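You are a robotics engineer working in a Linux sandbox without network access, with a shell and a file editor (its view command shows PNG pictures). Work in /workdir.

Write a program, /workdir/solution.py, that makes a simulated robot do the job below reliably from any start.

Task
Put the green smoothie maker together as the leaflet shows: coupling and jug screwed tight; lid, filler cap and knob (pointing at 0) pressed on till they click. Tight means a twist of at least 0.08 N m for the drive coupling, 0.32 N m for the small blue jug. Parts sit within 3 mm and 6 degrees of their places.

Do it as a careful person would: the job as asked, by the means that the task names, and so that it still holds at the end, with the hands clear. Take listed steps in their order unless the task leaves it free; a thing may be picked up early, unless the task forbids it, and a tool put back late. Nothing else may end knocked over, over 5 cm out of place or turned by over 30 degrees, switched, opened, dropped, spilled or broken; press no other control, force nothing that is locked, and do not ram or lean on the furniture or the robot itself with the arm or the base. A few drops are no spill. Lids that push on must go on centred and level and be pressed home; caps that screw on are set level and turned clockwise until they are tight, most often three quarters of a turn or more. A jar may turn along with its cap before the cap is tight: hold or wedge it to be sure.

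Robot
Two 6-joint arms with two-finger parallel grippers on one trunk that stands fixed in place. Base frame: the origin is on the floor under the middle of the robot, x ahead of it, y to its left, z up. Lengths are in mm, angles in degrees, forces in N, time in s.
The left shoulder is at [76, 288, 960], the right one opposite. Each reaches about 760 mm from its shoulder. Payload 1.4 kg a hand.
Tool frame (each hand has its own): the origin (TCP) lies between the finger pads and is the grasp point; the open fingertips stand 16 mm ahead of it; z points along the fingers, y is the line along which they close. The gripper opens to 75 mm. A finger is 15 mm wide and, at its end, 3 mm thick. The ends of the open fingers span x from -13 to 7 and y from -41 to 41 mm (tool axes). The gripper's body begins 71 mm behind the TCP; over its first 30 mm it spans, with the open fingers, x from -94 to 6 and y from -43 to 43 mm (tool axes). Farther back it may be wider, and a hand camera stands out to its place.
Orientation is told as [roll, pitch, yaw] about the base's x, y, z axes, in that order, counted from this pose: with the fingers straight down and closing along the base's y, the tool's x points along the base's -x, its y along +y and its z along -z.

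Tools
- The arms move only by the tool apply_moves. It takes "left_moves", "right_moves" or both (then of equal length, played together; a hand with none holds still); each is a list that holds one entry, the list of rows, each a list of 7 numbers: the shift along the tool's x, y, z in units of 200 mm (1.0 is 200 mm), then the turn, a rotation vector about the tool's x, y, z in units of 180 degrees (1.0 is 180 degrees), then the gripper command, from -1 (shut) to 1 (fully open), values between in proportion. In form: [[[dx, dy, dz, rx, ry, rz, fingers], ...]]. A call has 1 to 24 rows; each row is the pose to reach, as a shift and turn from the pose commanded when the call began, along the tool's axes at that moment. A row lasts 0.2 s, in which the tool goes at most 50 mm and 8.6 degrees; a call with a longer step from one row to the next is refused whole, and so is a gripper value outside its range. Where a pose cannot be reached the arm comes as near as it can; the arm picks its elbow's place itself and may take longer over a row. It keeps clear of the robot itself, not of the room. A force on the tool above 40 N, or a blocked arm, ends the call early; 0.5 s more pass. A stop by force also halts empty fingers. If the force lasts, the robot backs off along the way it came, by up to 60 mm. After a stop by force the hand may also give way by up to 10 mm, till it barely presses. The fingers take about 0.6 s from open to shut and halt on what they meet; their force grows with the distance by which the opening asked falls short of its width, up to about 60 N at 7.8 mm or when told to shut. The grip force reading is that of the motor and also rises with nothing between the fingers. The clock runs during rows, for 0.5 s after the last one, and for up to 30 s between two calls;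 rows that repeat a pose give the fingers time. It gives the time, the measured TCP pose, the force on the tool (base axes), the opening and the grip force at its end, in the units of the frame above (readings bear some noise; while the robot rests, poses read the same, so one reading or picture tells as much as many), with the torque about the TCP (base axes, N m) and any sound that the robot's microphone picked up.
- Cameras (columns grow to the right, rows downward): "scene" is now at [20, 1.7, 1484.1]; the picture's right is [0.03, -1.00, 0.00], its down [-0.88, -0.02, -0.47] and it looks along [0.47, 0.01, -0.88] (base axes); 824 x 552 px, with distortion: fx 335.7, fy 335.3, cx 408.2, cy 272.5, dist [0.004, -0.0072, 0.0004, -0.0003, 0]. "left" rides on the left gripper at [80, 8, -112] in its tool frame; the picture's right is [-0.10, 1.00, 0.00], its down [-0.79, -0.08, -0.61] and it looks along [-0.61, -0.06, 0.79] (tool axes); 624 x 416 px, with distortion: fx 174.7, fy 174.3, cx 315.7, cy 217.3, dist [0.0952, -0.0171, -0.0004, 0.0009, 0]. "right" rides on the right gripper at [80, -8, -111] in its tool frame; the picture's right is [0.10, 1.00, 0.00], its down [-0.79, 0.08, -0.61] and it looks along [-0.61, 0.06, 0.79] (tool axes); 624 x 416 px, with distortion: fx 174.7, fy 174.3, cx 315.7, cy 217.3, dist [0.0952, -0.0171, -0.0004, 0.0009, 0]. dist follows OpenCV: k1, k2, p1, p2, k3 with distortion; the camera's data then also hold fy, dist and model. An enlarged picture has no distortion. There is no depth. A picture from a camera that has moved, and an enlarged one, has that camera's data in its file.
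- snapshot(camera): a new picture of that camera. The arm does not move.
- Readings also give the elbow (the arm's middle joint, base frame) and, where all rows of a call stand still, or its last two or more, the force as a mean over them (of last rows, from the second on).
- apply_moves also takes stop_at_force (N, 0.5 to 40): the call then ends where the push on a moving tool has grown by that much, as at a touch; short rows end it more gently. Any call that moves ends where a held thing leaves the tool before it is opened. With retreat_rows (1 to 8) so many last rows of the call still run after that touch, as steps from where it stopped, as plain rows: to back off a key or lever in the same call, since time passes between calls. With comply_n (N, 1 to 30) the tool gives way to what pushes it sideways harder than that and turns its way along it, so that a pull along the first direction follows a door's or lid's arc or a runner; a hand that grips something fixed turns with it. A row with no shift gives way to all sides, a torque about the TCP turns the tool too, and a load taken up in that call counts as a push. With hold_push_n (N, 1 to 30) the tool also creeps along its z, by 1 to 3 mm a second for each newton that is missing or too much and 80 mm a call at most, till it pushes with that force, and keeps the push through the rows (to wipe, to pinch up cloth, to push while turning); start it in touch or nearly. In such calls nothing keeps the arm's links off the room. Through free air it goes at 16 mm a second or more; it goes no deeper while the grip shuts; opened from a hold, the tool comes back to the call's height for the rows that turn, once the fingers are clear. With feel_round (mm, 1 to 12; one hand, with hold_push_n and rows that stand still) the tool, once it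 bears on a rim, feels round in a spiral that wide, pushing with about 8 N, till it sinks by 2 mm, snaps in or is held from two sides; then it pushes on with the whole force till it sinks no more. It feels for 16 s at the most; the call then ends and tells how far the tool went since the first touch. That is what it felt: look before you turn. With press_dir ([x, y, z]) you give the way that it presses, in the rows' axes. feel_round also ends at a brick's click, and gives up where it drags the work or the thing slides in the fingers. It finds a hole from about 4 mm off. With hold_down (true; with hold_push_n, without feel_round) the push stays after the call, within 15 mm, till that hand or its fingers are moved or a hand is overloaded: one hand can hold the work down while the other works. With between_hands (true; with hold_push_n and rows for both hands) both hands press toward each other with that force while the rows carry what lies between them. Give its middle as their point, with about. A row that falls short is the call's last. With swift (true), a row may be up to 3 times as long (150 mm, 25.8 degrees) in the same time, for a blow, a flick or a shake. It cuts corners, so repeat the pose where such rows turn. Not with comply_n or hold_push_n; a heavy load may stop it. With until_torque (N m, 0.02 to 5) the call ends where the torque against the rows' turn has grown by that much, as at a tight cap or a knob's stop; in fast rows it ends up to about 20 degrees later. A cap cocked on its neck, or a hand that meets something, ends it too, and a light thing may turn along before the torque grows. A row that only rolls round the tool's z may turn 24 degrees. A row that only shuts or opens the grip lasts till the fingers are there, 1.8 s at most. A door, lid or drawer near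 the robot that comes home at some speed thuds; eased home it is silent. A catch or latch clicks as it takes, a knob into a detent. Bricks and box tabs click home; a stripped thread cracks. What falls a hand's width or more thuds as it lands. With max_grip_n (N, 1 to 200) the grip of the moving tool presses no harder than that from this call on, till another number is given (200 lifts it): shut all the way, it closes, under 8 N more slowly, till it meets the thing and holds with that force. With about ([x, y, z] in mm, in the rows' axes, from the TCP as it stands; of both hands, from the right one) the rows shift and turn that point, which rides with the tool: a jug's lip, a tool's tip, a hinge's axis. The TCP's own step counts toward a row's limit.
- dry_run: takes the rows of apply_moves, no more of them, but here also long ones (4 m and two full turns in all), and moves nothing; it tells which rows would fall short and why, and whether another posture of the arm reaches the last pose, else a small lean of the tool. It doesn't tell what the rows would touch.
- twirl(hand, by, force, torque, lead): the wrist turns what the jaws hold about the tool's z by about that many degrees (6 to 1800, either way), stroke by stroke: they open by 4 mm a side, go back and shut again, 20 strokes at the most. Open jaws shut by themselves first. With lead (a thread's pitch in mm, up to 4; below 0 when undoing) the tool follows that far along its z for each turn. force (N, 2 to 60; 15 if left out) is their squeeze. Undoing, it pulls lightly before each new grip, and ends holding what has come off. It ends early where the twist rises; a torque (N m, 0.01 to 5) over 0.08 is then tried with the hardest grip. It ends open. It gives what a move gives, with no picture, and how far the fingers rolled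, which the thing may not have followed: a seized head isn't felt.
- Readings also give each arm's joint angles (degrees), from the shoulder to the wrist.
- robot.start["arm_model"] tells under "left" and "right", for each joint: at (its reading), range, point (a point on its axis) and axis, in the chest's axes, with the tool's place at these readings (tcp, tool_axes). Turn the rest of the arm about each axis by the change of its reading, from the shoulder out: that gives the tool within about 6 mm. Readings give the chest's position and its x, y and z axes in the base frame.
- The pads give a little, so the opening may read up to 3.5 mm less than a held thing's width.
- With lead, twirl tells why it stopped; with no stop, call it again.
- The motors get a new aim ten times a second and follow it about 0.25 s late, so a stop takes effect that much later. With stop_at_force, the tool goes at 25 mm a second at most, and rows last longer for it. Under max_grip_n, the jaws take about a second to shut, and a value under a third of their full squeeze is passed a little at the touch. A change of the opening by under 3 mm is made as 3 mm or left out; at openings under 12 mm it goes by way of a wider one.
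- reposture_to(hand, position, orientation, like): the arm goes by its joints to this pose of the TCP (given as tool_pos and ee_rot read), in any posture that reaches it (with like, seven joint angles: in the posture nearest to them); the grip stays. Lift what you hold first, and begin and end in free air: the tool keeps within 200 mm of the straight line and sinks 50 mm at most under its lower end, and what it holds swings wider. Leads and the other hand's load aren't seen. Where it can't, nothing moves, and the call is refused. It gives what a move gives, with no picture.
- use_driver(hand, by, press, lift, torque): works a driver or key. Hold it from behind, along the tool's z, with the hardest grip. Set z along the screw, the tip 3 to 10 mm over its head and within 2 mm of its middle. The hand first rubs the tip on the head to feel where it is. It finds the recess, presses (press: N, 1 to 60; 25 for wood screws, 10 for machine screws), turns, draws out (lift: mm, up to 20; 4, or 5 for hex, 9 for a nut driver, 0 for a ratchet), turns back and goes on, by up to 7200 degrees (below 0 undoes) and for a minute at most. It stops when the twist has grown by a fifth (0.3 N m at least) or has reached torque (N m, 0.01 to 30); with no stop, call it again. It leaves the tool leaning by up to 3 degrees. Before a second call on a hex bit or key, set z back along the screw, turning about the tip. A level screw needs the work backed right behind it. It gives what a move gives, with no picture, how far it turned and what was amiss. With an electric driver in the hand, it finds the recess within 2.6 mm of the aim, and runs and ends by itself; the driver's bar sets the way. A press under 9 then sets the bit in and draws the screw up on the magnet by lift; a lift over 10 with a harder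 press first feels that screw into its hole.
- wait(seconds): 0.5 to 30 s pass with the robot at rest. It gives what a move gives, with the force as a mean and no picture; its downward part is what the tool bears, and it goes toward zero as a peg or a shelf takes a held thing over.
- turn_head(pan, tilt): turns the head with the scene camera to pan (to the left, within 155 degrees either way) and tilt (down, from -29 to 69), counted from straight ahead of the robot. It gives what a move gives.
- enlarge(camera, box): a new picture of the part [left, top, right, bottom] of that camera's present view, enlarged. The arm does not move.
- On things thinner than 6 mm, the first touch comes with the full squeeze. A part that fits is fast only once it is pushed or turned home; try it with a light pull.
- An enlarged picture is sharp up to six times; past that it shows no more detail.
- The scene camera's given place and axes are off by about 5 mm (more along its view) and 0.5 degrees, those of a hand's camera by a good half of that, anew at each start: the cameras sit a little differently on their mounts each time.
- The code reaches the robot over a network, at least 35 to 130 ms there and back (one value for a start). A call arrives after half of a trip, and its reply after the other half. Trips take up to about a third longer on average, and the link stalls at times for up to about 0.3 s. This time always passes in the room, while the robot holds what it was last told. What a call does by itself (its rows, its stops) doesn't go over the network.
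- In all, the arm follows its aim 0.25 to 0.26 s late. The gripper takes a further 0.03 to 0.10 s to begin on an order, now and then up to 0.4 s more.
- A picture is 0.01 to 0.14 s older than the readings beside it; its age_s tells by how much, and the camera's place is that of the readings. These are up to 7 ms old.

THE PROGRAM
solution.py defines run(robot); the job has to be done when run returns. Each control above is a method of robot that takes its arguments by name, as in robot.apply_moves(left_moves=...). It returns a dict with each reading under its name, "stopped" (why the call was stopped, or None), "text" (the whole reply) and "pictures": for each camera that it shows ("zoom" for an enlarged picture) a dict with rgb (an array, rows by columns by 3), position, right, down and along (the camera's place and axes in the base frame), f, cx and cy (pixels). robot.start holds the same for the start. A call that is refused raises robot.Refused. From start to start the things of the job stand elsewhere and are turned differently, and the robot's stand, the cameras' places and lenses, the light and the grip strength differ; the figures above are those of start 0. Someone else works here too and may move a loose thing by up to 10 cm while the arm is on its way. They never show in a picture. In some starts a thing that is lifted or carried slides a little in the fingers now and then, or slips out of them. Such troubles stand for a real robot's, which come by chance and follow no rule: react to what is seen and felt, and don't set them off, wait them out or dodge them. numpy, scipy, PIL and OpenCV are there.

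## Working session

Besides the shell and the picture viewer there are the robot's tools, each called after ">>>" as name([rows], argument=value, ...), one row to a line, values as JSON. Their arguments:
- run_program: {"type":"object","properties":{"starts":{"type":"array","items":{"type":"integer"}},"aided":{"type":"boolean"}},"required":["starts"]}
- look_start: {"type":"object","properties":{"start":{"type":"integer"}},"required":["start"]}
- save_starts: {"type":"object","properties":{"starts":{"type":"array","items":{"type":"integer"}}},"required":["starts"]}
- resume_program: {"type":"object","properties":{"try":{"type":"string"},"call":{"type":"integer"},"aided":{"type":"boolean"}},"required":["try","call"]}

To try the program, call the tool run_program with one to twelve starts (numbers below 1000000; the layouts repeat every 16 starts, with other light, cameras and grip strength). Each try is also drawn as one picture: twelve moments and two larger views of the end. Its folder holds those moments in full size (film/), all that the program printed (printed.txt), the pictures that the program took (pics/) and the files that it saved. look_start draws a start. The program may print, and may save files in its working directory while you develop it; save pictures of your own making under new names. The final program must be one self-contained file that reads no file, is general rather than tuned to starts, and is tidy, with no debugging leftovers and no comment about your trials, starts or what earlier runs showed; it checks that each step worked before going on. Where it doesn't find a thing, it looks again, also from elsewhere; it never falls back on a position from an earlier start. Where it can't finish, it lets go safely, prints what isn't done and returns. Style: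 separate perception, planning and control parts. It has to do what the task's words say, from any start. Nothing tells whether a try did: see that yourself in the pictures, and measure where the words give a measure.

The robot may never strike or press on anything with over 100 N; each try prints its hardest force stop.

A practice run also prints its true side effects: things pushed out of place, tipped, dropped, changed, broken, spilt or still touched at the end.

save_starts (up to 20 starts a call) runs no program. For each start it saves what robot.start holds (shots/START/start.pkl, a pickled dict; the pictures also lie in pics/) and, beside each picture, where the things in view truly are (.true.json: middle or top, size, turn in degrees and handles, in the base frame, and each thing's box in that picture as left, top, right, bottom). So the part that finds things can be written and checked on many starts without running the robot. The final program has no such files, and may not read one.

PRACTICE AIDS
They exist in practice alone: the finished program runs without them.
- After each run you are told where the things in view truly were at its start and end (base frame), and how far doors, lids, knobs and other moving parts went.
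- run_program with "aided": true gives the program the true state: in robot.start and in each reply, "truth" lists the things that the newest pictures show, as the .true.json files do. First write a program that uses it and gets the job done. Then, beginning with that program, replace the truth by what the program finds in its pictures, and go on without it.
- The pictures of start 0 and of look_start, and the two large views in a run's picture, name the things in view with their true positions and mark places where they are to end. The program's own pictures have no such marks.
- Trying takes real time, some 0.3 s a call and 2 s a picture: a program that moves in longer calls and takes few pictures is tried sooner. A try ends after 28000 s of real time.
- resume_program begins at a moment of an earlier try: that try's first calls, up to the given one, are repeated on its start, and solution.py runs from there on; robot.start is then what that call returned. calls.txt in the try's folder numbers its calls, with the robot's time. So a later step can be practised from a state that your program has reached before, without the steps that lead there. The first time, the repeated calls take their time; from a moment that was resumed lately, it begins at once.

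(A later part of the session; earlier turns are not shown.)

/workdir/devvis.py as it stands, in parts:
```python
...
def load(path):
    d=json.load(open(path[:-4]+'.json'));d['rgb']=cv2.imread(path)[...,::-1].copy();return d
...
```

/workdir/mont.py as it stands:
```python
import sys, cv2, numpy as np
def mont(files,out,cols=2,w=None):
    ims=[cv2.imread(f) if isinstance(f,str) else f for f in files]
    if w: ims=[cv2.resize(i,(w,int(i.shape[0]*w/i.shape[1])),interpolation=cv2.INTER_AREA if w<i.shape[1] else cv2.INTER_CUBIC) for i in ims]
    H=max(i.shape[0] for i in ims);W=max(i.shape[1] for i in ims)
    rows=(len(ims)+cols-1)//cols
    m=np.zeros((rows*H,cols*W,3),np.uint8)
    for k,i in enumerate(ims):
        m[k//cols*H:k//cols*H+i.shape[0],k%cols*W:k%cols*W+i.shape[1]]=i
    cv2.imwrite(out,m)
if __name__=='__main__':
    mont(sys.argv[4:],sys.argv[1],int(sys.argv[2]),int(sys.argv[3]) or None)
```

```bash
cd /workdir && cat src/a_head.py src/b_models.py src/c_fit.py
```

```text
"""Puts the smoothie maker together in the leaflet's order.

Lengths are in mm and angles in degrees. The file has these parts: geometry,
part models, perception, planning, control and the job's steps.
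"""
import cv2
import numpy as np
from scipy.spatial.transform import Rotation

# =============================================================================
# Geometry
# =============================================================================

UP = np.array([0.0, 0.0, 1.0])
TOOL_DOWN = np.diag([-1.0, 1.0, -1.0])


def unit(v):
    v = np.asarray(v, float)
    return v / (np.linalg.norm(v, axis=-1, keepdims=True) + 1e-12)


def wrap(angle, period=360.0):
    return (angle + period / 2) % period - period / 2


def rot(vector):
    return Rotation.from_rotvec(np.radians(np.asarray(vector, float))).as_matrix()


def rot_vector(matrix):
    return np.degrees(Rotation.from_matrix(matrix).as_rotvec())


def rot_z(angle):
    c, s = np.cos(np.radians(angle)), np.sin(np.radians(angle))
    return np.array([[c, -s, 0], [s, c, 0], [0, 0, 1.0]])


def rot_between(a, b):
    axis = np.cross(a, b)
    return rot(unit(axis) * np.degrees(np.arctan2(np.linalg.norm(axis), np.dot(a, b))))


def heading(angle):
    return rot_z(angle)[:, 0]


def bearing(v):
    return np.degrees(np.arctan2(v[1], v[0]))


class Pose:
    """A rigid transform."""

    def __init__(self, p=(0, 0, 0), R=None):
        self.p = np.array(p, float)
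        self.R = np.eye(3) if R is None else np.array(R, float)

    def __matmul__(self, other):
        if isinstance(other, Pose):
            return Pose(self.p + self.R @ other.p, self.R @ other.R)
        return np.asarray(other, float) @ self.R.T + self.p

    @property
    def inv(self):
        return Pose(-self.R.T @ self.p, self.R.T)

    @property
    def yaw(self):
        return bearing(rot_between(self.R[:, 2], UP) @ self.R[:, 0])

    @property
    def tilt(self):
        return np.degrees(np.arccos(np.clip(self.R[2, 2], -1, 1)))

    def shifted(self, by):
        return Pose(self.p + by, self.R)

    def raised(self, by):
        return self.shifted(UP * by)

    def turned(self, vector, about):
        R = rot(vector)
        return Pose(about + R @ (self.p - about), R @ self.R)

    def toward(self, other, share):
        turn = rot(share * rot_vector(other.R @ self.R.T))
        return Pose(self.p + share * (other.p - self.p), turn @ self.R)

    def gap(self, other):
        """Distance and angle to another pose."""
        return np.linalg.norm(other.p - self.p), np.linalg.norm(rot_vector(other.R @ self.R.T))


def upright(p, yaw=0.0):
    return Pose(p, rot_z(yaw))


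# =============================================================================
# Part models. A part's frame has its origin in the middle of its underside.
# =============================================================================


def box_edges(low, high):
    corners = [np.where([i, j, k], high, low) for i in (0, 1) for j in (0, 1) for k in (0, 1)]
    return [(a, b) for n, a in enumerate(corners) for b in corners[n + 1:] if np.count_nonzero(a != b) == 1]


def fillet(r, z, size):
    """Profile points of a rounded upper outer edge."""
    return [(r - size + size * np.cos(a), z - size + size * np.sin(a)) for a in np.radians([0, 30, 60, 90])]


def stroke(points, width):
    """Both borders of a painted line."""
    points = np.array(points, float)
    sides = width / 2 * unit(np.cross(np.diff(points, axis=0), UP))
    return [(a + k * s, b + k * s) for a, b, s in zip(points, points[1:], sides) for k in (-1, 1)]


class Shape:
    """A solid of revolution with boxes and round rods, and the lines that a picture shows of it.

    The profile runs counter-clockwise in the (r, z) plane; a third entry marks an edge that
    shows even where it is no outline. Outlines are used between the heights in `outline`.
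    """

    CELL = 0.25

    def __init__(self, profile, boxes=(), cuts=(), rods=(), lines=(), outline=(-1, 999), clear=False, spacing=2.0):
        self.profile = np.array([p[:2] for p in profile], float)
        self.rods = [(np.array(a, float), np.array(b, float), r) for a, b, r in rods]
        self.sharp = [len(p) > 2 for p in profile]
        self.boxes = [np.array(b, float) for b in boxes]
        self.cuts = [np.array(b, float) for b in cuts]
        self.lines = [np.array(line, float) for line in lines]
        self.outline, self.clear, self.spacing = outline, clear, spacing
        self.radius, self.height = self.profile.max(axis=0)
        step = np.roll(self.profile, -1, axis=0) - self.profile
        self.normals = unit(step[:, ::-1] * [1, -1])
        section = np.zeros((int(self.height / self.CELL) + 8, int(self.radius / self.CELL) + 8), np.uint8)
        mirrored = np.where(self.profile[:, :1] > 0, self.profile, self.profile - [2, 0])
        cv2.fillPoly(section, [np.round(mirrored / self.CELL + [0, 3]).astype(np.int32)], 1)
        self.section = cv2.erode(section, np.ones((5, 5), np.uint8)) > 0

    @staticmethod
    def _in_box(points, box, grow):
        return np.all((points > box[0] - grow) & (points < box[1] + grow), axis=-1)

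    def contains(self, points):
        rows, cols = self.section.shape
        r = np.clip(np.hypot(points[..., 0], points[..., 1]) / self.CELL, 0, cols - 1).astype(int)
        z = np.clip(points[..., 2] / self.CELL + 3.5, 0, rows - 1).astype(int)
        inside = self.section[z, r] & (not self.clear)
        for box in self.cuts:
            inside &= ~self._in_box(points, box, 0.4)
        for box in self.boxes:
            inside |= self._in_box(points, box, -0.5)
        return inside

    def _rims(self, eye):
        for i, (r, z) in enumerate(self.profile):
            if r < 1 or not self.outline[0] <= z <= self.outline[1]:
                continue
            a = np.linspace(0, 2 * np.pi, max(16, int(2 * np.pi * r / self.spacing)), endpoint=False)
            out = np.stack([np.cos(a), np.sin(a), 0 * a], axis=1)
            points = r * out + z * UP
            facing = [np.sum((n[0] * out + n[1] * UP) * (eye - points), axis=1) > 0
                      for n in (self.normals[i - 1], self.normals[i])]
            keep = facing[0] != facing[1]
            if self.sharp[i]:
                keep |= facing[0] | self.clear
            for box in self.cuts:
                keep &= ~self._in_box(points, box, 1.0)
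            yield points[keep], np.cross(UP, out[keep])

    def _flanks(self, eye):
        for (r0, z0), (r1, z1), (nr, nz) in zip(self.profile, np.roll(self.profile, -1, axis=0), self.normals):
            if nr < 0.2 or z0 < self.outline[0] or z1 > self.outline[1]:
                continue
            cosine = (nr * r0 - nz * (eye[2] - z0)) / (nr * np.hypot(eye[0], eye[1]) + 1e-9)
            if abs(cosine) < 1:
                for side in (-1, 1):
                    out = heading(bearing(eye) + side * np.degrees(np.arccos(cosine)))
                    yield r0 * out + z0 * UP, r1 * out + z1 * UP

    def _rod_sides(self, eye):
        for a, b, radius in self.rods:
            across = radius * unit(np.cross(b - a, eye - a))
            yield a + across, b + across
            yield a - across, b - across

    def edges(self, eye):
        """Points and tangents of the edges that may show from the eye (in the part's frame)."""
        parts = list(self._rims(eye))
        for a, b in [*self._flanks(eye), *self._rod_sides(eye), *self.lines]:
            count = int(round(np.linalg.norm(b - a) / self.spacing))
            share = (np.arange(count)[:, None] + 0.5) / max(count, 1)
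            parts.append((a + share * (b - a), np.tile(unit(b - a), (count, 1))))
        return np.vstack([p for p, _ in parts]), np.vstack([t for _, t in parts])


class Stack:
    """Several shapes at fixed poses, taken as one."""

    def __init__(self, members):
        self.members = members
        self.radius = max(shape.radius for shape, _ in members)

    def contains(self, points):
        return np.any([shape.contains(pose.inv @ points) for shape, pose in self.members], axis=0)

    def edges(self, eye):
        found = [(pose, *shape.edges(pose.inv @ eye)) for shape, pose in self.members]
        return np.vstack([pose @ p for pose, p, _ in found]), np.vstack([t @ pose.R.T for pose, _, t in found])


class Fingers:
    """The gripper as a solid in the tool's frame; it hides what lies behind it."""

    def __init__(self, opening):
        self.half = opening / 2

    def contains(self, points):
        x, y, z = points[..., 0], np.abs(points[..., 1]), points[..., 2]
        back = 16 - z
        finger = (back > -2) & (back < 90) & (x < 9) & (x > -5 - 0.9 * back)
        finger &= (y > self.half - 0.3) & (y < self.half + 5 + 0.42 * back)
        return finger | ((z < -68) & (z > -220) & (x < 9) & (x > -97) & (y < 48))


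# =============================================================================
# Perception: pictures and model fitting
# =============================================================================


class View:
    """A picture without distortion and the pose of the camera that took it."""

    def __init__(self, picture, pose=None):
        self.f = float(picture["f"])
        self.centre = np.array([picture["cx"], picture["cy"]], float)
        self.rgb = np.ascontiguousarray(picture["rgb"])
        if picture.get("dist") is not None:
            lens = np.array([[self.f, 0, self.centre[0]], [0, picture["fy"], self.centre[1]], [0, 0, 1]])
            ideal = np.array([[self.f, 0, self.centre[0]], [0, self.f, self.centre[1]], [0, 0, 1]])
            self.rgb = cv2.undistort(self.rgb, lens, np.array(picture["dist"], float), None, ideal)
        axes = np.array([picture["right"], picture["down"], picture["along"]]).T
        self.pose = pose or Pose(picture["position"], Rotation.from_matrix(axes).as_matrix())
        self.size = np.array(self.rgb.shape[1::-1])
        self._tone = None
        self._grain = {}

    def project(self, points):
        q = self.pose.inv @ points
        return q[..., :2] / np.maximum(q[..., 2:], 1e-3) * self.f + self.centre

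    def ray(self, pixels):
        flat = (np.asarray(pixels, float) - self.centre) / self.f
        return unit(np.concatenate([flat, np.ones(flat.shape[:-1] + (1,))], axis=-1) @ self.pose.R.T)

    def on_level(self, pixels, z):
        ray = self.ray(pixels)
        return self.pose.p + ray * (z - self.pose.p[2]) / np.minimum(ray[..., 2:], -1e-3)

    def scale(self, point):
        """Pixels per millimetre at a point."""
        return self.f / max((self.pose.inv @ point)[2], 10.0)

    def shows(self, pixels, border=2):
        return np.all((pixels > border) & (pixels < self.size - 1 - border), axis=-1)

    @property
    def tone(self):
        """Brightness and two colour differences, on a scale that evens out the exposure."""
        if self._tone is None:
            level = np.log(cv2.GaussianBlur(self.rgb.astype(np.float32), (0, 0), 0.9) + 25)
            mix = np.array([[0.3, 0.5, 0.2], [1.0, -1.0, 0.0], [0.4, 0.4, -0.8]], np.float32)
            self._tone = level @ mix.T
        return self._tone

    def grain(self, shrink):
        """The direction of the edges as a double-angle field, in a picture so many times smaller."""
        if shrink not in self._grain:
            tone = cv2.GaussianBlur(self.tone, (0, 0), 0.5 * shrink)[::shrink, ::shrink]
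            gx, gy = (cv2.Sobel(tone, cv2.CV_32F, *d) / 8 for d in ((1, 0), (0, 1)))
            power = (gx * gx + gy * gy).sum(axis=2) + 0.012 ** 2
            field = np.dstack([(gx * gx - gy * gy).sum(axis=2), (2 * gx * gy).sum(axis=2)]) / power[..., None]
            self._grain[shrink] = cv2.GaussianBlur(field, (0, 0), 0.7)
        return self._grain[shrink]


def sample(image, pixels):
    flat = np.asarray(pixels, np.float32).reshape(len(pixels), -1, 2)
    values = cv2.remap(image, flat, None, cv2.INTER_LINEAR, borderMode=cv2.BORDER_REPLICATE)
    return values.reshape(np.shape(pixels)[:-1] + image.shape[2:])


def hidden(points, eye, solids):
    """Which points are hidden from the eye by any of the (solid, pose) pairs."""
    steps = np.concatenate([np.arange(1.0, 20), np.arange(20, 130, 2.5)])
    path = points[:, None] + unit(eye - points)[:, None] * steps[:, None]
    covered = np.zeros(len(points), bool)
    for solid, pose in solids:
        covered |= solid.contains(pose.inv @ path).any(axis=1)
    return covered


def visible_edges(view, shape, pose, others=()):
    points, tangents = shape.edges(pose.inv @ view.pose.p)
    near = view.shows(view.project(pose @ points), -100)
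    points, tangents = points[near], tangents[near]
    keep = ~hidden(pose @ points, view.pose.p, [(shape, pose), *others])
    return points[keep], tangents[keep]


def edge_pixels(view, pose, points, tangents):
    pixels = view.project(pose @ points)
    along = unit(view.project(pose @ (points + 0.1 * tangents)) - pixels)
    return pixels, along[:, ::-1] * [1, -1]


def match_template(view, pixels, normals, reach, shrink):
    """The best shift (pixels, within reach) of a set of edges over the picture, and its score."""
    field = view.grain(shrink)
    span = int(np.ceil(reach / shrink))
    cells = np.round(pixels / shrink).astype(int)
    low, high = cells.min(axis=0), cells.max(axis=0)
    template = np.zeros((high[1] - low[1] + 1, high[0] - low[0] + 1, 2), np.float32)
    double = np.stack([normals[:, 0] ** 2 - normals[:, 1] ** 2, 2 * normals[:, 0] * normals[:, 1]], axis=1)
    np.add.at(template, (cells[:, 1] - low[1], cells[:, 0] - low[0]), double / len(pixels))
    size = tuple(int(v) for v in high - low + 1 + 2 * span)
    move = np.float32([[1, 0, span - low[0]], [0, 1, span - low[1]]])
    scores = cv2.matchTemplate(cv2.warpAffine(field, move, size), template, cv2.TM_CCORR)
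    _, best, _, where = cv2.minMaxLoc(scores)
    return (np.array(where) - span) * shrink, best


def search(view, shape, guesses, reach, others=(), level=False):
    """Slides each guessed pose over the picture by up to reach mm; gives (score, pose), best first.

    With level, the pose keeps its height; otherwise it keeps its distance from the camera.
    """
    found = []
    for pose in guesses:
        points, tangents = visible_edges(view, shape, pose, others)
        if len(points) < 12:
            continue
        middle = pose @ points.mean(axis=0)
        scale = view.scale(middle)
        pixels, normals = edge_pixels(view, pose, points, tangents)
        shrink = int(np.clip(round(scale * max(0.7, shape.radius / 45)), 1, 6))
        shift, score = match_template(view, pixels, normals, min(reach * scale, 400), shrink)
        pixel = view.project(middle) + shift
        if level:
            moved = view.on_level(pixel, middle[2])
        else:
            ray = view.ray(pixel)
            moved = view.pose.p + ray * (view.f / scale) / (ray @ view.pose.R[:, 2])
        found.append((score, pose.shifted(moved - middle)))
    return sorted(found, key=lambda item: -item[0])


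def nearest_edges(view, pixels, normals, spread):
    """For each model edge: the offset (pixels) to the likeliest picture edge, and its weight."""
    reach = int(np.ceil(2.5 * spread)) + 2
    offsets = np.arange(-reach, reach + 1.0)
    along = normals[:, ::-1] * [-1, 1]
    grid = (pixels[:, None, None] + offsets[:, None, None] * normals[:, None, None]
            + np.array([-2.0, 0.0, 2.0])[:, None] * along[:, None, None])
    profile = sample(view.tone, grid).mean(axis=2)
    slope = np.linalg.norm(profile[:, 2:] - profile[:, :-2], axis=2) / 2
    left, middle, right = slope[:, :-2], slope[:, 1:-1], slope[:, 2:]
    position = offsets[2:-2] + np.clip(0.5 * (left - right) / np.minimum(left - 2 * middle + right, -1e-9), -0.5, 0.5)
    strength = np.where((middle >= left) & (middle > right), middle ** 2 / (middle ** 2 + 0.02 ** 2), 0)
    merit = strength * middle ** 0.3 * np.exp(-0.5 * (position / (1.5 * spread)) ** 2)
    rows, best = np.arange(len(pixels)), merit.argmax(axis=1)
    return position[rows, best], strength[rows, best] * view.shows(pixels, 3)


class Fit:
    """A fitted pose, the share of the model's edges that the picture bears out, and its information."""

    def __init__(self, pose, quality, count, information):
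        self.pose, self.quality, self.count, self.information = pose, quality, count, information


def refine(view, shape, pose, others=(), prior=None, slack=(20, 20, 20, 4, 4, 10), start=1.5):
    """Fits a pose to the picture's edges, starting within about `start` mm of them.

    The pose is drawn toward the prior with the given slack (mm and degrees, in the prior's axes).
    """
    prior = prior or pose
    axes = np.kron(np.eye(2), prior.R)
    stiffness = axes @ np.diag(1 / np.array(slack, float) ** 2) @ axes.T
    scale = view.scale(pose.p)
    floor = max(0.8, 0.2 * scale)
    information = np.zeros((6, 6))
    for turn, spread in enumerate(np.geomspace(max(start * scale, 1.5 * floor), floor, 9)):
        if turn % 3 == 0:
            points, tangents = visible_edges(view, shape, pose, others)
        if len(points) < 12:
            return Fit(pose, 0.0, 0, information)
        pixels, normals = edge_pixels(view, pose, points, tangents)
        offset, strength = nearest_edges(view, pixels, normals, min(spread, 25))
        local = view.pose.inv @ (pose @ points)
        depth = np.maximum(local[:, 2:], 10)
        toward = np.hstack([normals, -np.sum(normals * local[:, :2] / depth, axis=1, keepdims=True)])
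        toward = (view.f / depth * toward) @ view.pose.R.T
        jacobian = np.hstack([toward, np.radians(np.cross(points @ pose.R.T, toward))])
        away = np.concatenate([pose.p - prior.p, rot_vector(pose.R @ prior.R.T)])
        step = np.zeros(6)
        for _ in range(3):
            weight = strength / (1 + ((offset - jacobian @ step) / spread) ** 2) ** 2 / (3 * spread) ** 2
            information = jacobian.T @ (weight[:, None] * jacobian)
            step = np.linalg.solve(information + stiffness, jacobian.T @ (weight * offset) - stiffness @ away)
        pose = Pose(pose.p + step[:3], rot(step[3:]) @ pose.R)
    inside = view.shows(pixels, 3)
    close = np.abs(offset - jacobian @ step) < 1.6 * floor
    quality = np.sum(close * np.minimum(1, 2.5 * strength)) / max(inside.sum(), 0.6 * len(inside))
    return Fit(pose, quality, int(inside.sum()), information)
```

```bash
cd /workdir && cat shapes0.py ik.py kin.py dev.py devvis.py
```

```text
def knob(r=16,h=18,f=3.5,p0=3,p1=15,pw=2.5):
    return Shape([(0,0),(r,0),*fillet(r,h,f),(0,h)],lines=stroke([(p0,0,h+.3),(p1,0,h+.3)],pw),spacing=1.2)
def coupling(r=15,h=9,rh=3.5):
    return Shape([(rh,0),(r,0),(r,h,1),(rh,h,1)],spacing=1.2)
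def foot(r=35,h=32,ri=30,fl=19,lw=6,lh=11,lr=45):
    lugs=[[(33,-lw,0),(lr,lw,lh)],[(-lr,-lw,0),(-33,lw,lh)]]
    return Shape([(0,0),(r,0),(r,h,1),(ri,h,1),(ri,fl,1),(0,fl)],boxes=lugs,lines=sum([box_edges(*b) for b in lugs],[]))
def ring(r=29.5,ri=23,h=4):
    return Shape([(ri,0),(r,0),(r,h,1),(ri,h,1)],spacing=1.5)
def cap(r=22,h=28,f=4.5,z=7.5,rp=16.5):
    return Shape([(0,0),(rp,0),(rp,z),(r,z),*fillet(r,h,f),(0,h)],spacing=1.5)
def lid(r=58,z0=10,z1=15,rp=49,rb=26,h=30,rh=18,rc=20,zh=10):
    return Shape([(0,0),(rp,0),(rp,z0),(r,z0),(r,z1,1),(rb,z1),(rb,h,1),(rc,h,1),(rh,h-2),(rh,zh),(0,zh)],spacing=2.5)
def jug(r=55,h=150,rn=30,zn=12,rs=43,zs=32,w=2,hx=0,hz=0,hr=6.5):
    path=np.array([(57,0,131),(80,0,129.5),(88,0,126),(91.5,0,118),(88.5,0,72),(85,0,66),(80,0,64),(50,0,53)])+[hx,0,hz]
    return Shape([(rn-w,0),(rn,0),(rn,zn),(rs,zs),(r,h,1),(r-w,h),(rs-w,zs),(rn-w,zn)],rods=[(path[i],path[i+1],hr) for i in (0,3,6)],clear=True,spacing=3)
DIGITS=[[[(-2.6,0),(-2.3,2.6),(-1.1,4.1),(1.1,4.1),(2.3,2.6),(2.6,0),(2.3,-2.6),(1.1,-4.1),(-1.1,-4.1),(-2.3,-2.6),(-2.6,0)]],
[[(0.3,4),(0.3,-3.4)],[(-3.4,-4.2),(3.4,-4.2)]],
[[(-2.6,2.3),(-1.7,3.9),(0,4.3),(1.8,3.8),(2.5,2.2),(1.7,0.4),(-2,-2.8)],[(-3,-4.2),(3.4,-4.2)]],
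[[(-2.6,2.4),(-1.5,4),(0,4.3),(1.8,3.8),(2.4,2.3),(1.6,0.7)],[(1.8,-0.6),(2.7,-2.2),(1.9,-3.8),(0,-4.3),(-1.9,-3.8),(-2.8,-2.2)]]]
def base(ro=45,ri=35.75,z0=92.75,h=104,sw=7.75,sx=94,pz=34.5,pw=43,px=134.5,pr=5,sr=3,sh=8,kh=8,dr=26.2,dx=-0.2,dy=-0.3):
    lines=[]
    for s in (-1,1):
        for t in (-1,1):
            a,b=[np.array([t*sw,s*np.sqrt(r*r-sw*sw),h]) for r in (ri,ro)]
            lines+=[(a,b),(a,a-(h-z0)*UP),(b,b-(h-z0)*UP)]
    for k,g in enumerate(DIGITS):
        c=np.array([sx+dx,dy,pz])+dr*heading(45*k-90)
        for st in g: lines+=stroke([c+[-v,u,0] for u,v in st],1.6)
    x,y,z=px-pr,pw-pr,pz-pr
    rods=[((66,-y,z),(x,-y,z),pr),((66,y,z),(x,y,z),pr),((x,-y,z),(x,y,z),pr),((sx,0,pz),(sx,0,pz+kh),sr),((0,0,z0),(0,0,z0+sh),sr)]
    return Shape([(0,4),(62,4),(60,40),(50,z0-3),(47,z0),(ro,z0,1),(ro,h,1),(ri,h,1),(ri,z0,1),(0,z0)],cuts=[[(-sw,-50,z0),(sw,50,h+2)]],boxes=[[(40,-pw+pr/4,5),(px-pr/4,pw-pr/4,pz-pr/4)]],rods=rods,lines=lines,outline=(z0-.1,999),spacing=1.8) 
import numpy as np
from kin import *
LIM=np.array([[-148,173],[-88,118],[2,175],[-88,88],[2,178],[-118,118.]])
def ik(hand,p,R):
    sg=1 if hand=='left' else -1
    z=R[:,2];x=R[:,0]
    W=np.array(p)-166.3*z-44*x-np.array([60,300*sg,960])
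    a=np.arctan2(W[1],W[0]); e=np.array([np.cos(a),np.sin(a),0]); n=np.array([-np.sin(a),np.cos(a),0])
    lat=np.arcsin(np.clip(z@n,-1,1)); pit=np.arctan2(-z[2],z@e)
    r=np.hypot(W[0],W[1])-20-74*np.cos(pit); h=W[2]+74*np.sin(pit)
    L1,L2=264,np.hypot(245,60); d=np.hypot(r,h)
    c=(d*d-L1*L1-L2*L2)/(2*L1*L2)
    if abs(c)>1: return None
    b=np.arccos(c); j2=np.arctan2(r,h)-np.arctan2(L2*np.sin(b),L1+L2*np.cos(b))
    j4=b+np.arctan2(60,245)
    j5=pit-(j2+j4-np.pi/2)
    u=np.cos(pit)*e-np.sin(pit)*np.array([0,0,1.]); x0=np.cross(n,u); y0=np.cross(z,x0)
    j7=np.arctan2(x@y0,x@x0)
    return np.degrees([-sg*a,j2,j4,j5,np.pi/2+sg*lat,-sg*j7])
def margin(hand,p,R):
    q=ik(hand,p,R)
    if q is None: return -99
    return min(np.min(q-LIM[:,0]),np.min(LIM[:,1]-q),q[2]-13.8-15)
if __name__=='__main__':
    s=pickle.load(open('shots/0/start.pkl','rb'))
    for h in ('left','right'):
        k=Kin(s['arm_model'][h],np.array(s['chest position']))
        for q in ([10,20,70,40,60,30],[-20,50,50,20,120,-70]):
            print(q,ik(h,*k.fk(q)))
    for z in (755,790,840,900,980,1010,1040):
        print('z',z)
        for D in (250,400,450,500,550,600,650,700):
            out=[]
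            for lean in (-30,0,15,25,35,45,60,75,90):
                ok=[y for y in range(-180,180,3) if margin('left',[60+D,300,z],grasp_R(y,lean))>3]
                if not ok: out.append(f'{lean}: -');continue
                a=np.abs(ok); out.append(f'{lean}: {a.min()}..{a.max()}')
            print('  D',D,' | '.join(out))
import numpy as np, pickle
from scipy.spatial.transform import Rotation as Rot
R0=np.diag([-1.,1.,-1.])
def rotv(v): return Rot.from_rotvec(v).as_matrix()
def Rz(d):
    c,s=np.cos(np.radians(d)),np.sin(np.radians(d)); return np.array([[c,-s,0],[s,c,0],[0,0,1.]])
def Ry(d):
    c,s=np.cos(np.radians(d)),np.sin(np.radians(d)); return np.array([[c,0,s],[0,1,0],[-s,0,c]])
def Rx(d):
    c,s=np.cos(np.radians(d)),np.sin(np.radians(d)); return np.array([[1,0,0],[0,c,-s],[0,s,c]])
def grasp_R(yaw,lean): return Rz(yaw)@Ry(-lean)@R0
def rpy_R(r): return Rz(r[2])@Ry(r[1])@Rx(r[0])@R0
J=[0,1,3,4,5,6]
def axang(a,t):
    K=np.array([[0,-a[2],a[1]],[a[2],0,-a[0]],[-a[1],a[0],0]]); return np.eye(3)+np.sin(t)*K+(1-np.cos(t))*K@K
class Kin:
    def __init__(s,m,chest):
        s.q0=np.array(m['at'])[J]; s.lim=np.array(m['range'])[J]
        s.pt=np.array(m['point'])[J]+chest; s.ax=np.array(m['axis'])[J]; s.ax/=np.linalg.norm(s.ax,axis=1)[:,None]
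        s.tcp=np.array(m['tcp'])+chest; s.R=Rot.from_matrix(np.array(m['tool_axes']).T).as_matrix()
    def fk(s,q,full=False):
        R=np.eye(3);t=np.zeros(3);P=[];A=[]
        for i in range(6):
            P.append(R@s.pt[i]+t);A.append(R@s.ax[i])
            r=axang(s.ax[i],np.radians(q[i]-s.q0[i]))
            t=t+R@(s.pt[i]-r@s.pt[i]);R=R@r
        if full: return R@s.tcp+t,R@s.R,np.array(P),np.array(A)
        return R@s.tcp+t,R@s.R
if __name__=='__main__':
    s=pickle.load(open('shots/0/start.pkl','rb'))
    for h in ('left','right'):
        k=Kin(s['arm_model'][h],np.array(s['chest position']))
        np.set_printoptions(precision=3,suppress=True)
        for q in ([0,0,90,90,90,0],[0,0,90,0,90,0],[0,10,90,0,90,0],[0,0,100,0,90,0],[10,0,90,0,90,0],[0,0,90,0,100,0],[0,0,90,0,90,10]):
            p,R,P,A=k.fk(q,True);print(h,q,p,R.T.round(2).tolist())
            if q==[0,0,90,0,90,0]: print(P,A)
        for i in range(1,16):
            t=pickle.load(open(f'shots/{i}/start.pkl','rb'))
            p,R=k.fk(np.array(t['arm_model'][h]['at'])[J]); print(i,p-t[h+'_tool_pos'],np.degrees(Rot.from_matrix(R@rpy_R(t[h+'_ee_rot']).T).as_rotvec()))
import numpy as np, pickle, time
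from scipy.spatial.transform import Rotation as Rot
from kin import *
from ik import ik, margin
np.set_printoptions(precision=2,suppress=True,linewidth=160)
def rv(R): return np.degrees(Rot.from_matrix(R).as_rotvec())
class Hand:
    def __init__(s,robot,name):
        s.robot=robot;s.name=name;s.read(robot.start);s.cp=s.p.copy();s.cR=s.R.copy();s.g=min(1,s.w/37.5-1)
    def read(s,r):
        n=s.name;s.r=r;s.p=np.array(r[n+'_tool_pos']);s.R=rpy_R(r[n+'_ee_rot']);s.w=r[n+'_grip_width'];s.F=np.array(r[n+'_wrist_force']);s.T=np.array(r[n+'_torque']);s.q=np.array(r[n+'_joint angles'])[J]
    def row(s,p,R,g):
        return [*(s.cR.T@(p-s.cp)/200),*(rv(s.cR.T@R)/180),g]
    def go(s,p=None,R=None,g=None,step=40,turn=8,hold=0,show=True,**kw):
        p=s.cp if p is None else np.array(p,float);R=s.cR if R is None else R
        if g is not None: s.g=g
        v=Rot.from_matrix(s.cR.T@R).as_rotvec()
        n=max(1,int(np.ceil(max(np.linalg.norm(p-s.cp)/step,np.degrees(np.linalg.norm(v))/turn))))
        P=[(s.cp+(p-s.cp)*k/n,s.cR@rotv(v*k/n)) for k in range(1,n+1)]+[(p,R)]*hold
        for i in range(0,len(P),24):
            c=P[i:i+24];t=time.time()
            r=s.robot.apply_moves(**{s.name+'_moves':[[s.row(a,b,s.g) for a,b in c]]},**kw)
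            s.cp,s.cR=c[-1];s.read(r)
            if r['stopped']: break
        if show: print(s.name,'t',r['time'],'cmd',s.cp,'err',s.p-s.cp,rv(s.R@s.cR.T),'F',s.F,'T',s.T,'w',s.w,r[s.name+'_gripper_force'],'stop',r['stopped'],'real %.1f'%(time.time()-t),list(r['pictures']))
        return r

CAM={'left':(np.array([80,8,-112.]),np.array([[-0.10,1,0],[-0.79,-0.08,-0.61],[-0.61,-0.06,0.79]]).T),'right':(np.array([80,-8,-111.]),np.array([[0.10,1,0],[-0.79,0.08,-0.61],[-0.61,0.06,0.79]]).T)}
def box_for(hand,pt,half):
    c,Rc=CAM[hand.name];C=hand.p+hand.R@c;Rw=hand.R@Rc
    v=Rw.T@(np.array(pt)-C);x,y=v[:2]/v[2];r2=x*x+y*y;d=1+0.0952*r2-0.0171*r2*r2
    u,w=315.7+174.7*x*d,217.3+174.3*y*d;h=max(35,half*174.7/v[2])
    h=min(h,207)
    u=np.clip(u,1.5*h,624-1.5*h);w=np.clip(w,h,416-h)
    return [int(u-1.5*h),int(w-h),int(u+1.5*h),int(w+h)]
def truth(r,name):
    for t in r['truth']:
        if name in t['name']: return t
for f in ('a_head','b_models','c_fit'): exec(open(f'/workdir/src/{f}.py').read())
exec(open('/workdir/shapes0.py').read())
import json,pickle,glob,time
from mont import mont
np.set_printoptions(precision=2,suppress=True,linewidth=160)
def load(path):
    d=json.load(open(path[:-4]+'.json'));d['rgb']=cv2.imread(path)[...,::-1].copy();return d
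def draw(view,items,flip=False,gamma=0.7,others=(),crop=None):
    im=((view.rgb[...,::-1]/255.)**gamma*255).astype(np.uint8).copy();allp=[]
    for sh,pose in items:
        p,t=visible_edges(view,sh,pose,others)
        for u in view.project(pose@p):
            if abs(u).max()<5000: cv2.circle(im,tuple(np.round(u*16).astype(int)),14,(255,0,255),-1,cv2.LINE_AA,4);allp.append(u)
    if crop and allp:
        lo=np.maximum(np.min(allp,0)-crop,0).astype(int);hi=(np.max(allp,0)+crop).astype(int);c=im[lo[1]:hi[1],lo[0]:hi[0]]
        if c.size: im=c
    return cv2.rotate(im,cv2.ROTATE_180) if flip else im
KEY=dict(knob='knob',coupling='coupling',ring='ring',foot='foot',base='base',cap='cap',lid='lid',jug='blue')
def true_pose(tr,n):
    t=[t for t in tr if KEY[n] in t['name']]
    if not t: return None
    t=t[0];p=np.array(t['centre']);p[2]=t['foot_top_z'][0]
    if n=='base': return upright(p,t['yaw']-90)@Pose([-35.5,0,0])
    if n=='jug': return upright(p,t['yaw']+180)@Pose([-21.5,0,0])
    if n=='knob': return upright(p,t['yaw']+180)
    return upright(p,t['yaw'])
def score(v,sh,pose,others=()):
    p,t=visible_edges(v,sh,pose,others);px,nn=edge_pixels(v,pose,p,t);s=max(.8,.25*v.scale(pose.p))
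    o,w=nearest_edges(v,px,nn,s);ins=v.shows(px,3)
    return np.sum(w*np.exp(-.5*(o/s)**2))/max(ins.sum(),1)
def tune(fn,free,data,rounds=(1,.5,.25),**fixed):
    import inspect
    par={k:v.default for k,v in inspect.signature(fn).parameters.items()};par.update(fixed)
    def ev(par,keep=False):
        sh=fn(**par);tot=0
        for d in data:
            f=refine(d['v'],sh,d['pose'],prior=d['prior'],slack=d['slack'],start=.8);tot+=score(d['v'],sh,f.pose)*d.get('w',1)
            if keep: d['pose']=f.pose
        return tot/sum(d.get('w',1) for d in data)
    best=ev(par,True)
    for st in rounds:
        for k in free:
            for sg in (1,-1):
                ok=False
                for mult in (1,2):
                    while True:
                        q=dict(par);q[k]+=sg*st*mult;e=ev(q)
                        if e>best+.001: best=e;par=q;ok=True
                        else: break
                    if st<1: break
                if ok: break
        ev(par,True)
    print(fn.__name__,'%.3f'%best,par,flush=True);return par
def rectify(v,pose,o,ex,ey,ur,vr,s=8,grid=10,gamma=.7):
    u=np.arange(ur[0],ur[1],1/s);w=np.arange(vr[1],vr[0],-1/s)
    P=np.array(o)+u[None,:,None]*np.array(ex)+w[:,None,None]*np.array(ey)
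    px=v.project(pose@P).astype(np.float32);im=cv2.remap(v.rgb[...,::-1].copy(),px,None,cv2.INTER_CUBIC)
    im=((im/255.)**gamma*255).astype(np.uint8)
    if grid:
        ov=im.copy()
        for a in range(int(np.ceil(ur[0]/grid))*grid,ur[1],grid):
            x=int((a-ur[0])*s);cv2.line(ov,(x,0),(x,9999),(255,0,0),1);cv2.putText(im,str(a),(x+1,12),0,.35,(0,0,255),1)
        for a in range(int(np.ceil(vr[0]/grid))*grid,vr[1],grid):
            y=int((vr[1]-a)*s);cv2.line(ov,(0,y),(9999,y),(255,0,0),1);cv2.putText(im,str(a),(0,y-1),0,.35,(0,0,255),1)
        im=cv2.addWeighted(im,.75,ov,.25,0)
    return im
```

View /workdir/start0/pics/000_scene.png

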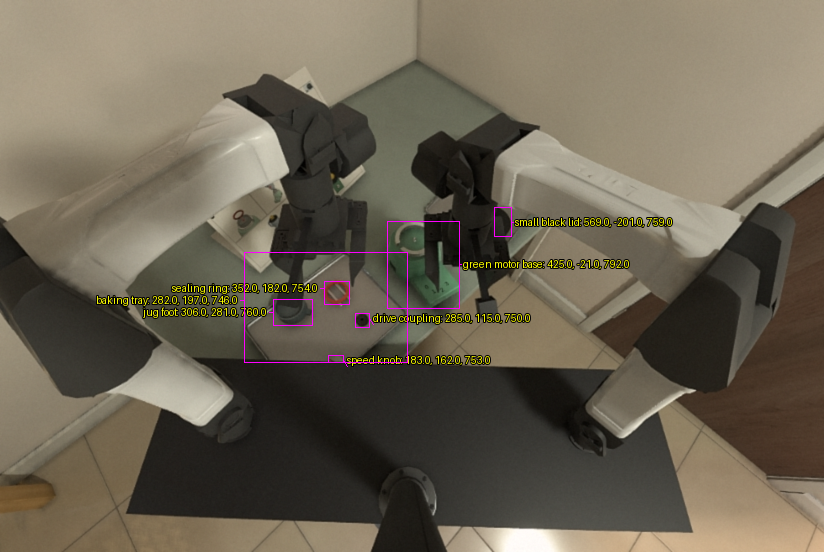

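```bash
cd /workdir && cat solution.py t5.py; ls runs; ls runs/006_start16 runs/006_start16/pics; python3 -c "
import pickle
s=pickle.load(open('shots/6/start.pkl','rb'))
print(s.keys())
import json,glob
for t in json.load(open(glob.glob('shots/6/pics/*scene*.true.json')[0])): print(t)
"
```

```text
import sys; sys.path.insert(0,'/workdir')
from dev import *
def run(robot):
    S=robot.start;log=[];rng=np.random.default_rng(1)
    t=truth(S,'base');a=np.radians(t['yaw']+90);C=np.array(t['centre'])+35.5*np.array([np.cos(a),np.sin(a),0]);C[2]=835
    for name,sg in (('left',1),('right',-1)):
        H=Hand(robot,name);H.go([330,200*sg,1030],grasp_R(0,30),show=False)
        n=0
        for it in range(2000):
            yaw=-30*sg+rng.uniform(-60,60);lean=rng.uniform(10,60);R=grasp_R(yaw,lean)
            p=C+[0,0,rng.uniform(50,130)]-Rz(yaw)@[rng.uniform(0,80),0,0]
            c,Rc=CAM[name];v=(R@Rc).T@(C-p-R@c)
            if margin(name,p,R)<5 or abs(v[1]/v[2])>.75 or (sg<0 and yaw>60): continue
            H.go(p,R,show=False);r=robot.enlarge(camera=name,box=box_for(H,C-[0,0,25],85));log.append((name,H.cp,H.cR,H.r,r['pictures']['zoom']));n+=1
            if n==18: break
        H.go([330,200*sg,1030],grasp_R(0,30),show=False)
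        if sg>0:
            press=[]
            H.go([440,100,800],grasp_R(-20,35),g=-1,show=False)
            for d in ([0,0,-40],[0,0,-15],[0,0,-15],[0,0,-15],[5,5,0],[0,-10,-10],[0,0,-10],[0,0,50],[0,0,60]):
                H.go(H.cp+d,hold=2,step=10);press.append((H.cp,H.cR,H.r))
        H.go([230,430*sg,1000],grasp_R(0,0),g=1,show=False)
    pickle.dump((log,press,S['truth']),open('log.pkl','wb'))
exec(open('devvis.py').read())
import ik as IK,kin
from scipy.optimize import least_squares
out,gp,gR=pickle.load(open('cal12.pkl','rb'));g=Pose(gp,gR)
S=pickle.load(open('shots/12/start.pkl','rb'))
K={h:kin.Kin(S['arm_model'][h],np.array(S['chest position'])) for h in ('left','right')}
def grav(h,q):
    p,R,P,A=K[h].fk(q,True);ms=[(1,(P[1]+P[2])/2,1.4),(2,(P[2]+P[3])/2,1.0),(3,P[4],.4),(4,P[5],.4),(5,p-R@[44,0,80],.7)]
    return np.array([sum(m*9.81e-3*np.cross(c-P[j],[0,0,-1])@A[j] for l,c,m in ms if l>=j) for j in range(6)])
for h in ('left','right'):
  D=[o for o in out if o[0]==h and o[7]>.7]
  for mode in ('off','off+sag','off+sag+back'):
    def res(x,raw=False):
        E=[]
        for _,q,qc,vp,vR,fp,fR,qual,tp,tR in D:
            dq=x[:6].copy()
            if 'sag' in mode: dq+=x[18:24]*grav(h,q)
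            if 'back' in mode: dq+=x[24:30]*np.sign(qc-q)
            T0=Pose(*K[h].fk(q));T1=Pose(*K[h].fk(q+dq))
            cam=Pose(tp,tR).inv@Pose(vp,vR)
            o=T1@cam@Pose(x[6:9],rot(x[9:12]))@Pose(vp,vR).inv@Pose(fp,fR)
            G=Pose(g.p+x[12:15],rot_z(x[15])@g.R)
            E.append(np.r_[o@[0,0,100]-G@[0,0,100],rot_vector(o.R@G.R.T)])
        E=np.array(E)
        if raw: return E
        return np.r_[(E/[.4,.4,.4,.15,.15,.15]).ravel(),x[:6]/2,x[6:9]/2,x[9:12]/.3,x[12:16]/.5,x[16:18],x[18:24]/.5,x[24:30]/.3]
    s=least_squares(res,np.zeros(30),loss='soft_l1');x=s.x
    print(h,mode,len(D),'rms',res(x,True).std(0),'\n  off',x[:6],'cam',x[6:12],'\n  sag',x[18:24],'back',x[24:])
002_start1
003_start1
004_start1
005_start6
006_start16
006_start18
006_start20
006_start25
006_start3
006_start30
006_start31
006_start45
007_start12
008_start12
runs/006_start16:
calls.txt
film
film.png
pics
printed.txt
solution.py
truth.pkl

runs/006_start16/pics:
000_left.json
000_left.png
000_right.json
000_right.png
000_scene.json
000_scene.png
004_scene.json
004_scene.png
005_zoom.json
005_zoom.png
006_zoom.json
006_zoom.png
007_zoom.json
007_zoom.png
008_zoom.json
008_zoom.png
009_zoom.json
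009_zoom.png
010_zoom.json
010_zoom.png
dict_keys(['stopped', 'text', 'time', 'left_tool_pos', 'left_ee_rot', 'left_wrist_force', 'left_torque', 'left_grip_width', 'left_gripper_force', 'left_joint angles', 'left_elbow', 'right_tool_pos', 'right_ee_rot', 'right_wrist_force', 'right_torque', 'right_grip_width', 'right_gripper_force', 'right_joint angles', 'right_elbow', 'chest position', 'chest axes', 'head pan, tilt', 'pictures', 'arm_model'])
time_s
things
```

```bash
cd /workdir && cat mont.py; python3 -c "
import json,glob
for t in json.load(open(glob.glob('shots/6/pics/*scene*.true.json')[0]))['things']: print(t)
"; python3 mont.py pics/m.png 3 600 runs/006_start20/pics/00[4-9]*.png; ls runs/005_start6/pics | head -60
```

```text
import sys, cv2, numpy as np
def mont(files,out,cols=2,w=None):
    ims=[cv2.imread(f) if isinstance(f,str) else f for f in files]
    if w: ims=[cv2.resize(i,(w,int(i.shape[0]*w/i.shape[1])),interpolation=cv2.INTER_AREA if w<i.shape[1] else cv2.INTER_CUBIC) for i in ims]
    H=max(i.shape[0] for i in ims);W=max(i.shape[1] for i in ims)
    rows=(len(ims)+cols-1)//cols
    m=np.zeros((rows*H,cols*W,3),np.uint8)
    for k,i in enumerate(ims):
        m[k//cols*H:k//cols*H+i.shape[0],k%cols*W:k%cols*W+i.shape[1]]=i
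    cv2.imwrite(out,m)
if __name__=='__main__':
    mont(sys.argv[4:],sys.argv[1],int(sys.argv[2]),int(sys.argv[3]) or None)
{'name': 'green motor base', 'centre': [512.0, -16.0, 792.0], 'size': [128.0, 199.0, 104.0], 'yaw': -74.0, 'tilt': 0, 'foot_top_z': [740.0, 844.0], 'box': [363, 220, 434, 324]}
{'name': 'jug foot', 'centre': [569.0, 348.0, 760.0], 'size': [90.0, 70.0, 32.0], 'yaw': 132.0, 'tilt': 0, 'foot_top_z': [744.0, 776.0]}
{'name': 'sealing ring', 'centre': [528.0, 180.0, 754.0], 'size': [59.0, 59.0, 4.0], 'yaw': -90.0, 'tilt': 0, 'foot_top_z': [752.0, 756.0], 'box': [292, 265, 321, 284]}
{'name': 'speed knob', 'centre': [423.0, 336.0, 753.0], 'size': [32.0, 32.0, 18.0], 'yaw': 1.0, 'tilt': 0, 'foot_top_z': [744.0, 762.0]}
{'name': 'drive coupling', 'centre': [433.0, 180.0, 750.0], 'size': [30.0, 30.0, 12.0], 'yaw': -90.0, 'tilt': 0, 'foot_top_z': [744.0, 756.0], 'box': [294, 307, 311, 322]}
{'name': 'small blue jug', 'centre': [498.0, -355.0, 819.0], 'size': [154.0, 111.0, 150.0], 'yaw': 90.0, 'tilt': 0, 'foot_top_z': [744.0, 894.0], 'box': [531, 245, 582, 290]}
{'name': 'small black lid', 'centre': [408.0, -221.0, 759.0], 'size': [116.0, 116.0, 30.0], 'yaw': -90.0, 'tilt': 0, 'foot_top_z': [744.0, 774.0], 'box': [490, 291, 533, 343]}
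{'name': 'yellow filler cap', 'centre': [383.0, -384.0, 758.0], 'size': [44.0, 44.0, 28.0], 'yaw': -90.0, 'tilt': 0, 'foot_top_z': [744.0, 772.0], 'box': [576, 310, 603, 333]}
{'name': 'baking tray', 'centre': [488.0, 240.0, 746.0], 'size': [300.0, 240.0, 12.0], 'yaw': -90.0, 'tilt': 0, 'foot_top_z': [740.0, 752.0], 'box': [190, 244, 351, 351]}
{'name': 'baking tray', 'centre': [453.0, -299.0, 746.0], 'size': [300.0, 240.0, 12.0], 'yaw': -90.0, 'tilt': 0, 'foot_top_z': [740.0, 752.0], 'box': [467, 249, 627, 354]}
000_left.json
000_left.png
000_right.json
000_right.png
000_scene.json
000_scene.png
002_zoom.json
002_zoom.png
006_zoom.json
006_zoom.png
009_zoom.json
009_zoom.png
013_zoom.json
013_zoom.png
016_zoom.json
016_zoom.png
020_zoom.json
020_zoom.png
023_zoom.json
023_zoom.png
025_zoom.json
025_zoom.png
029_zoom.json
029_zoom.png
031_zoom.json
031_zoom.png
035_zoom.json
035_zoom.png
038_zoom.json
038_zoom.png
042_zoom.json
042_zoom.png
045_zoom.json
045_zoom.png
048_zoom.json
048_zoom.png
```

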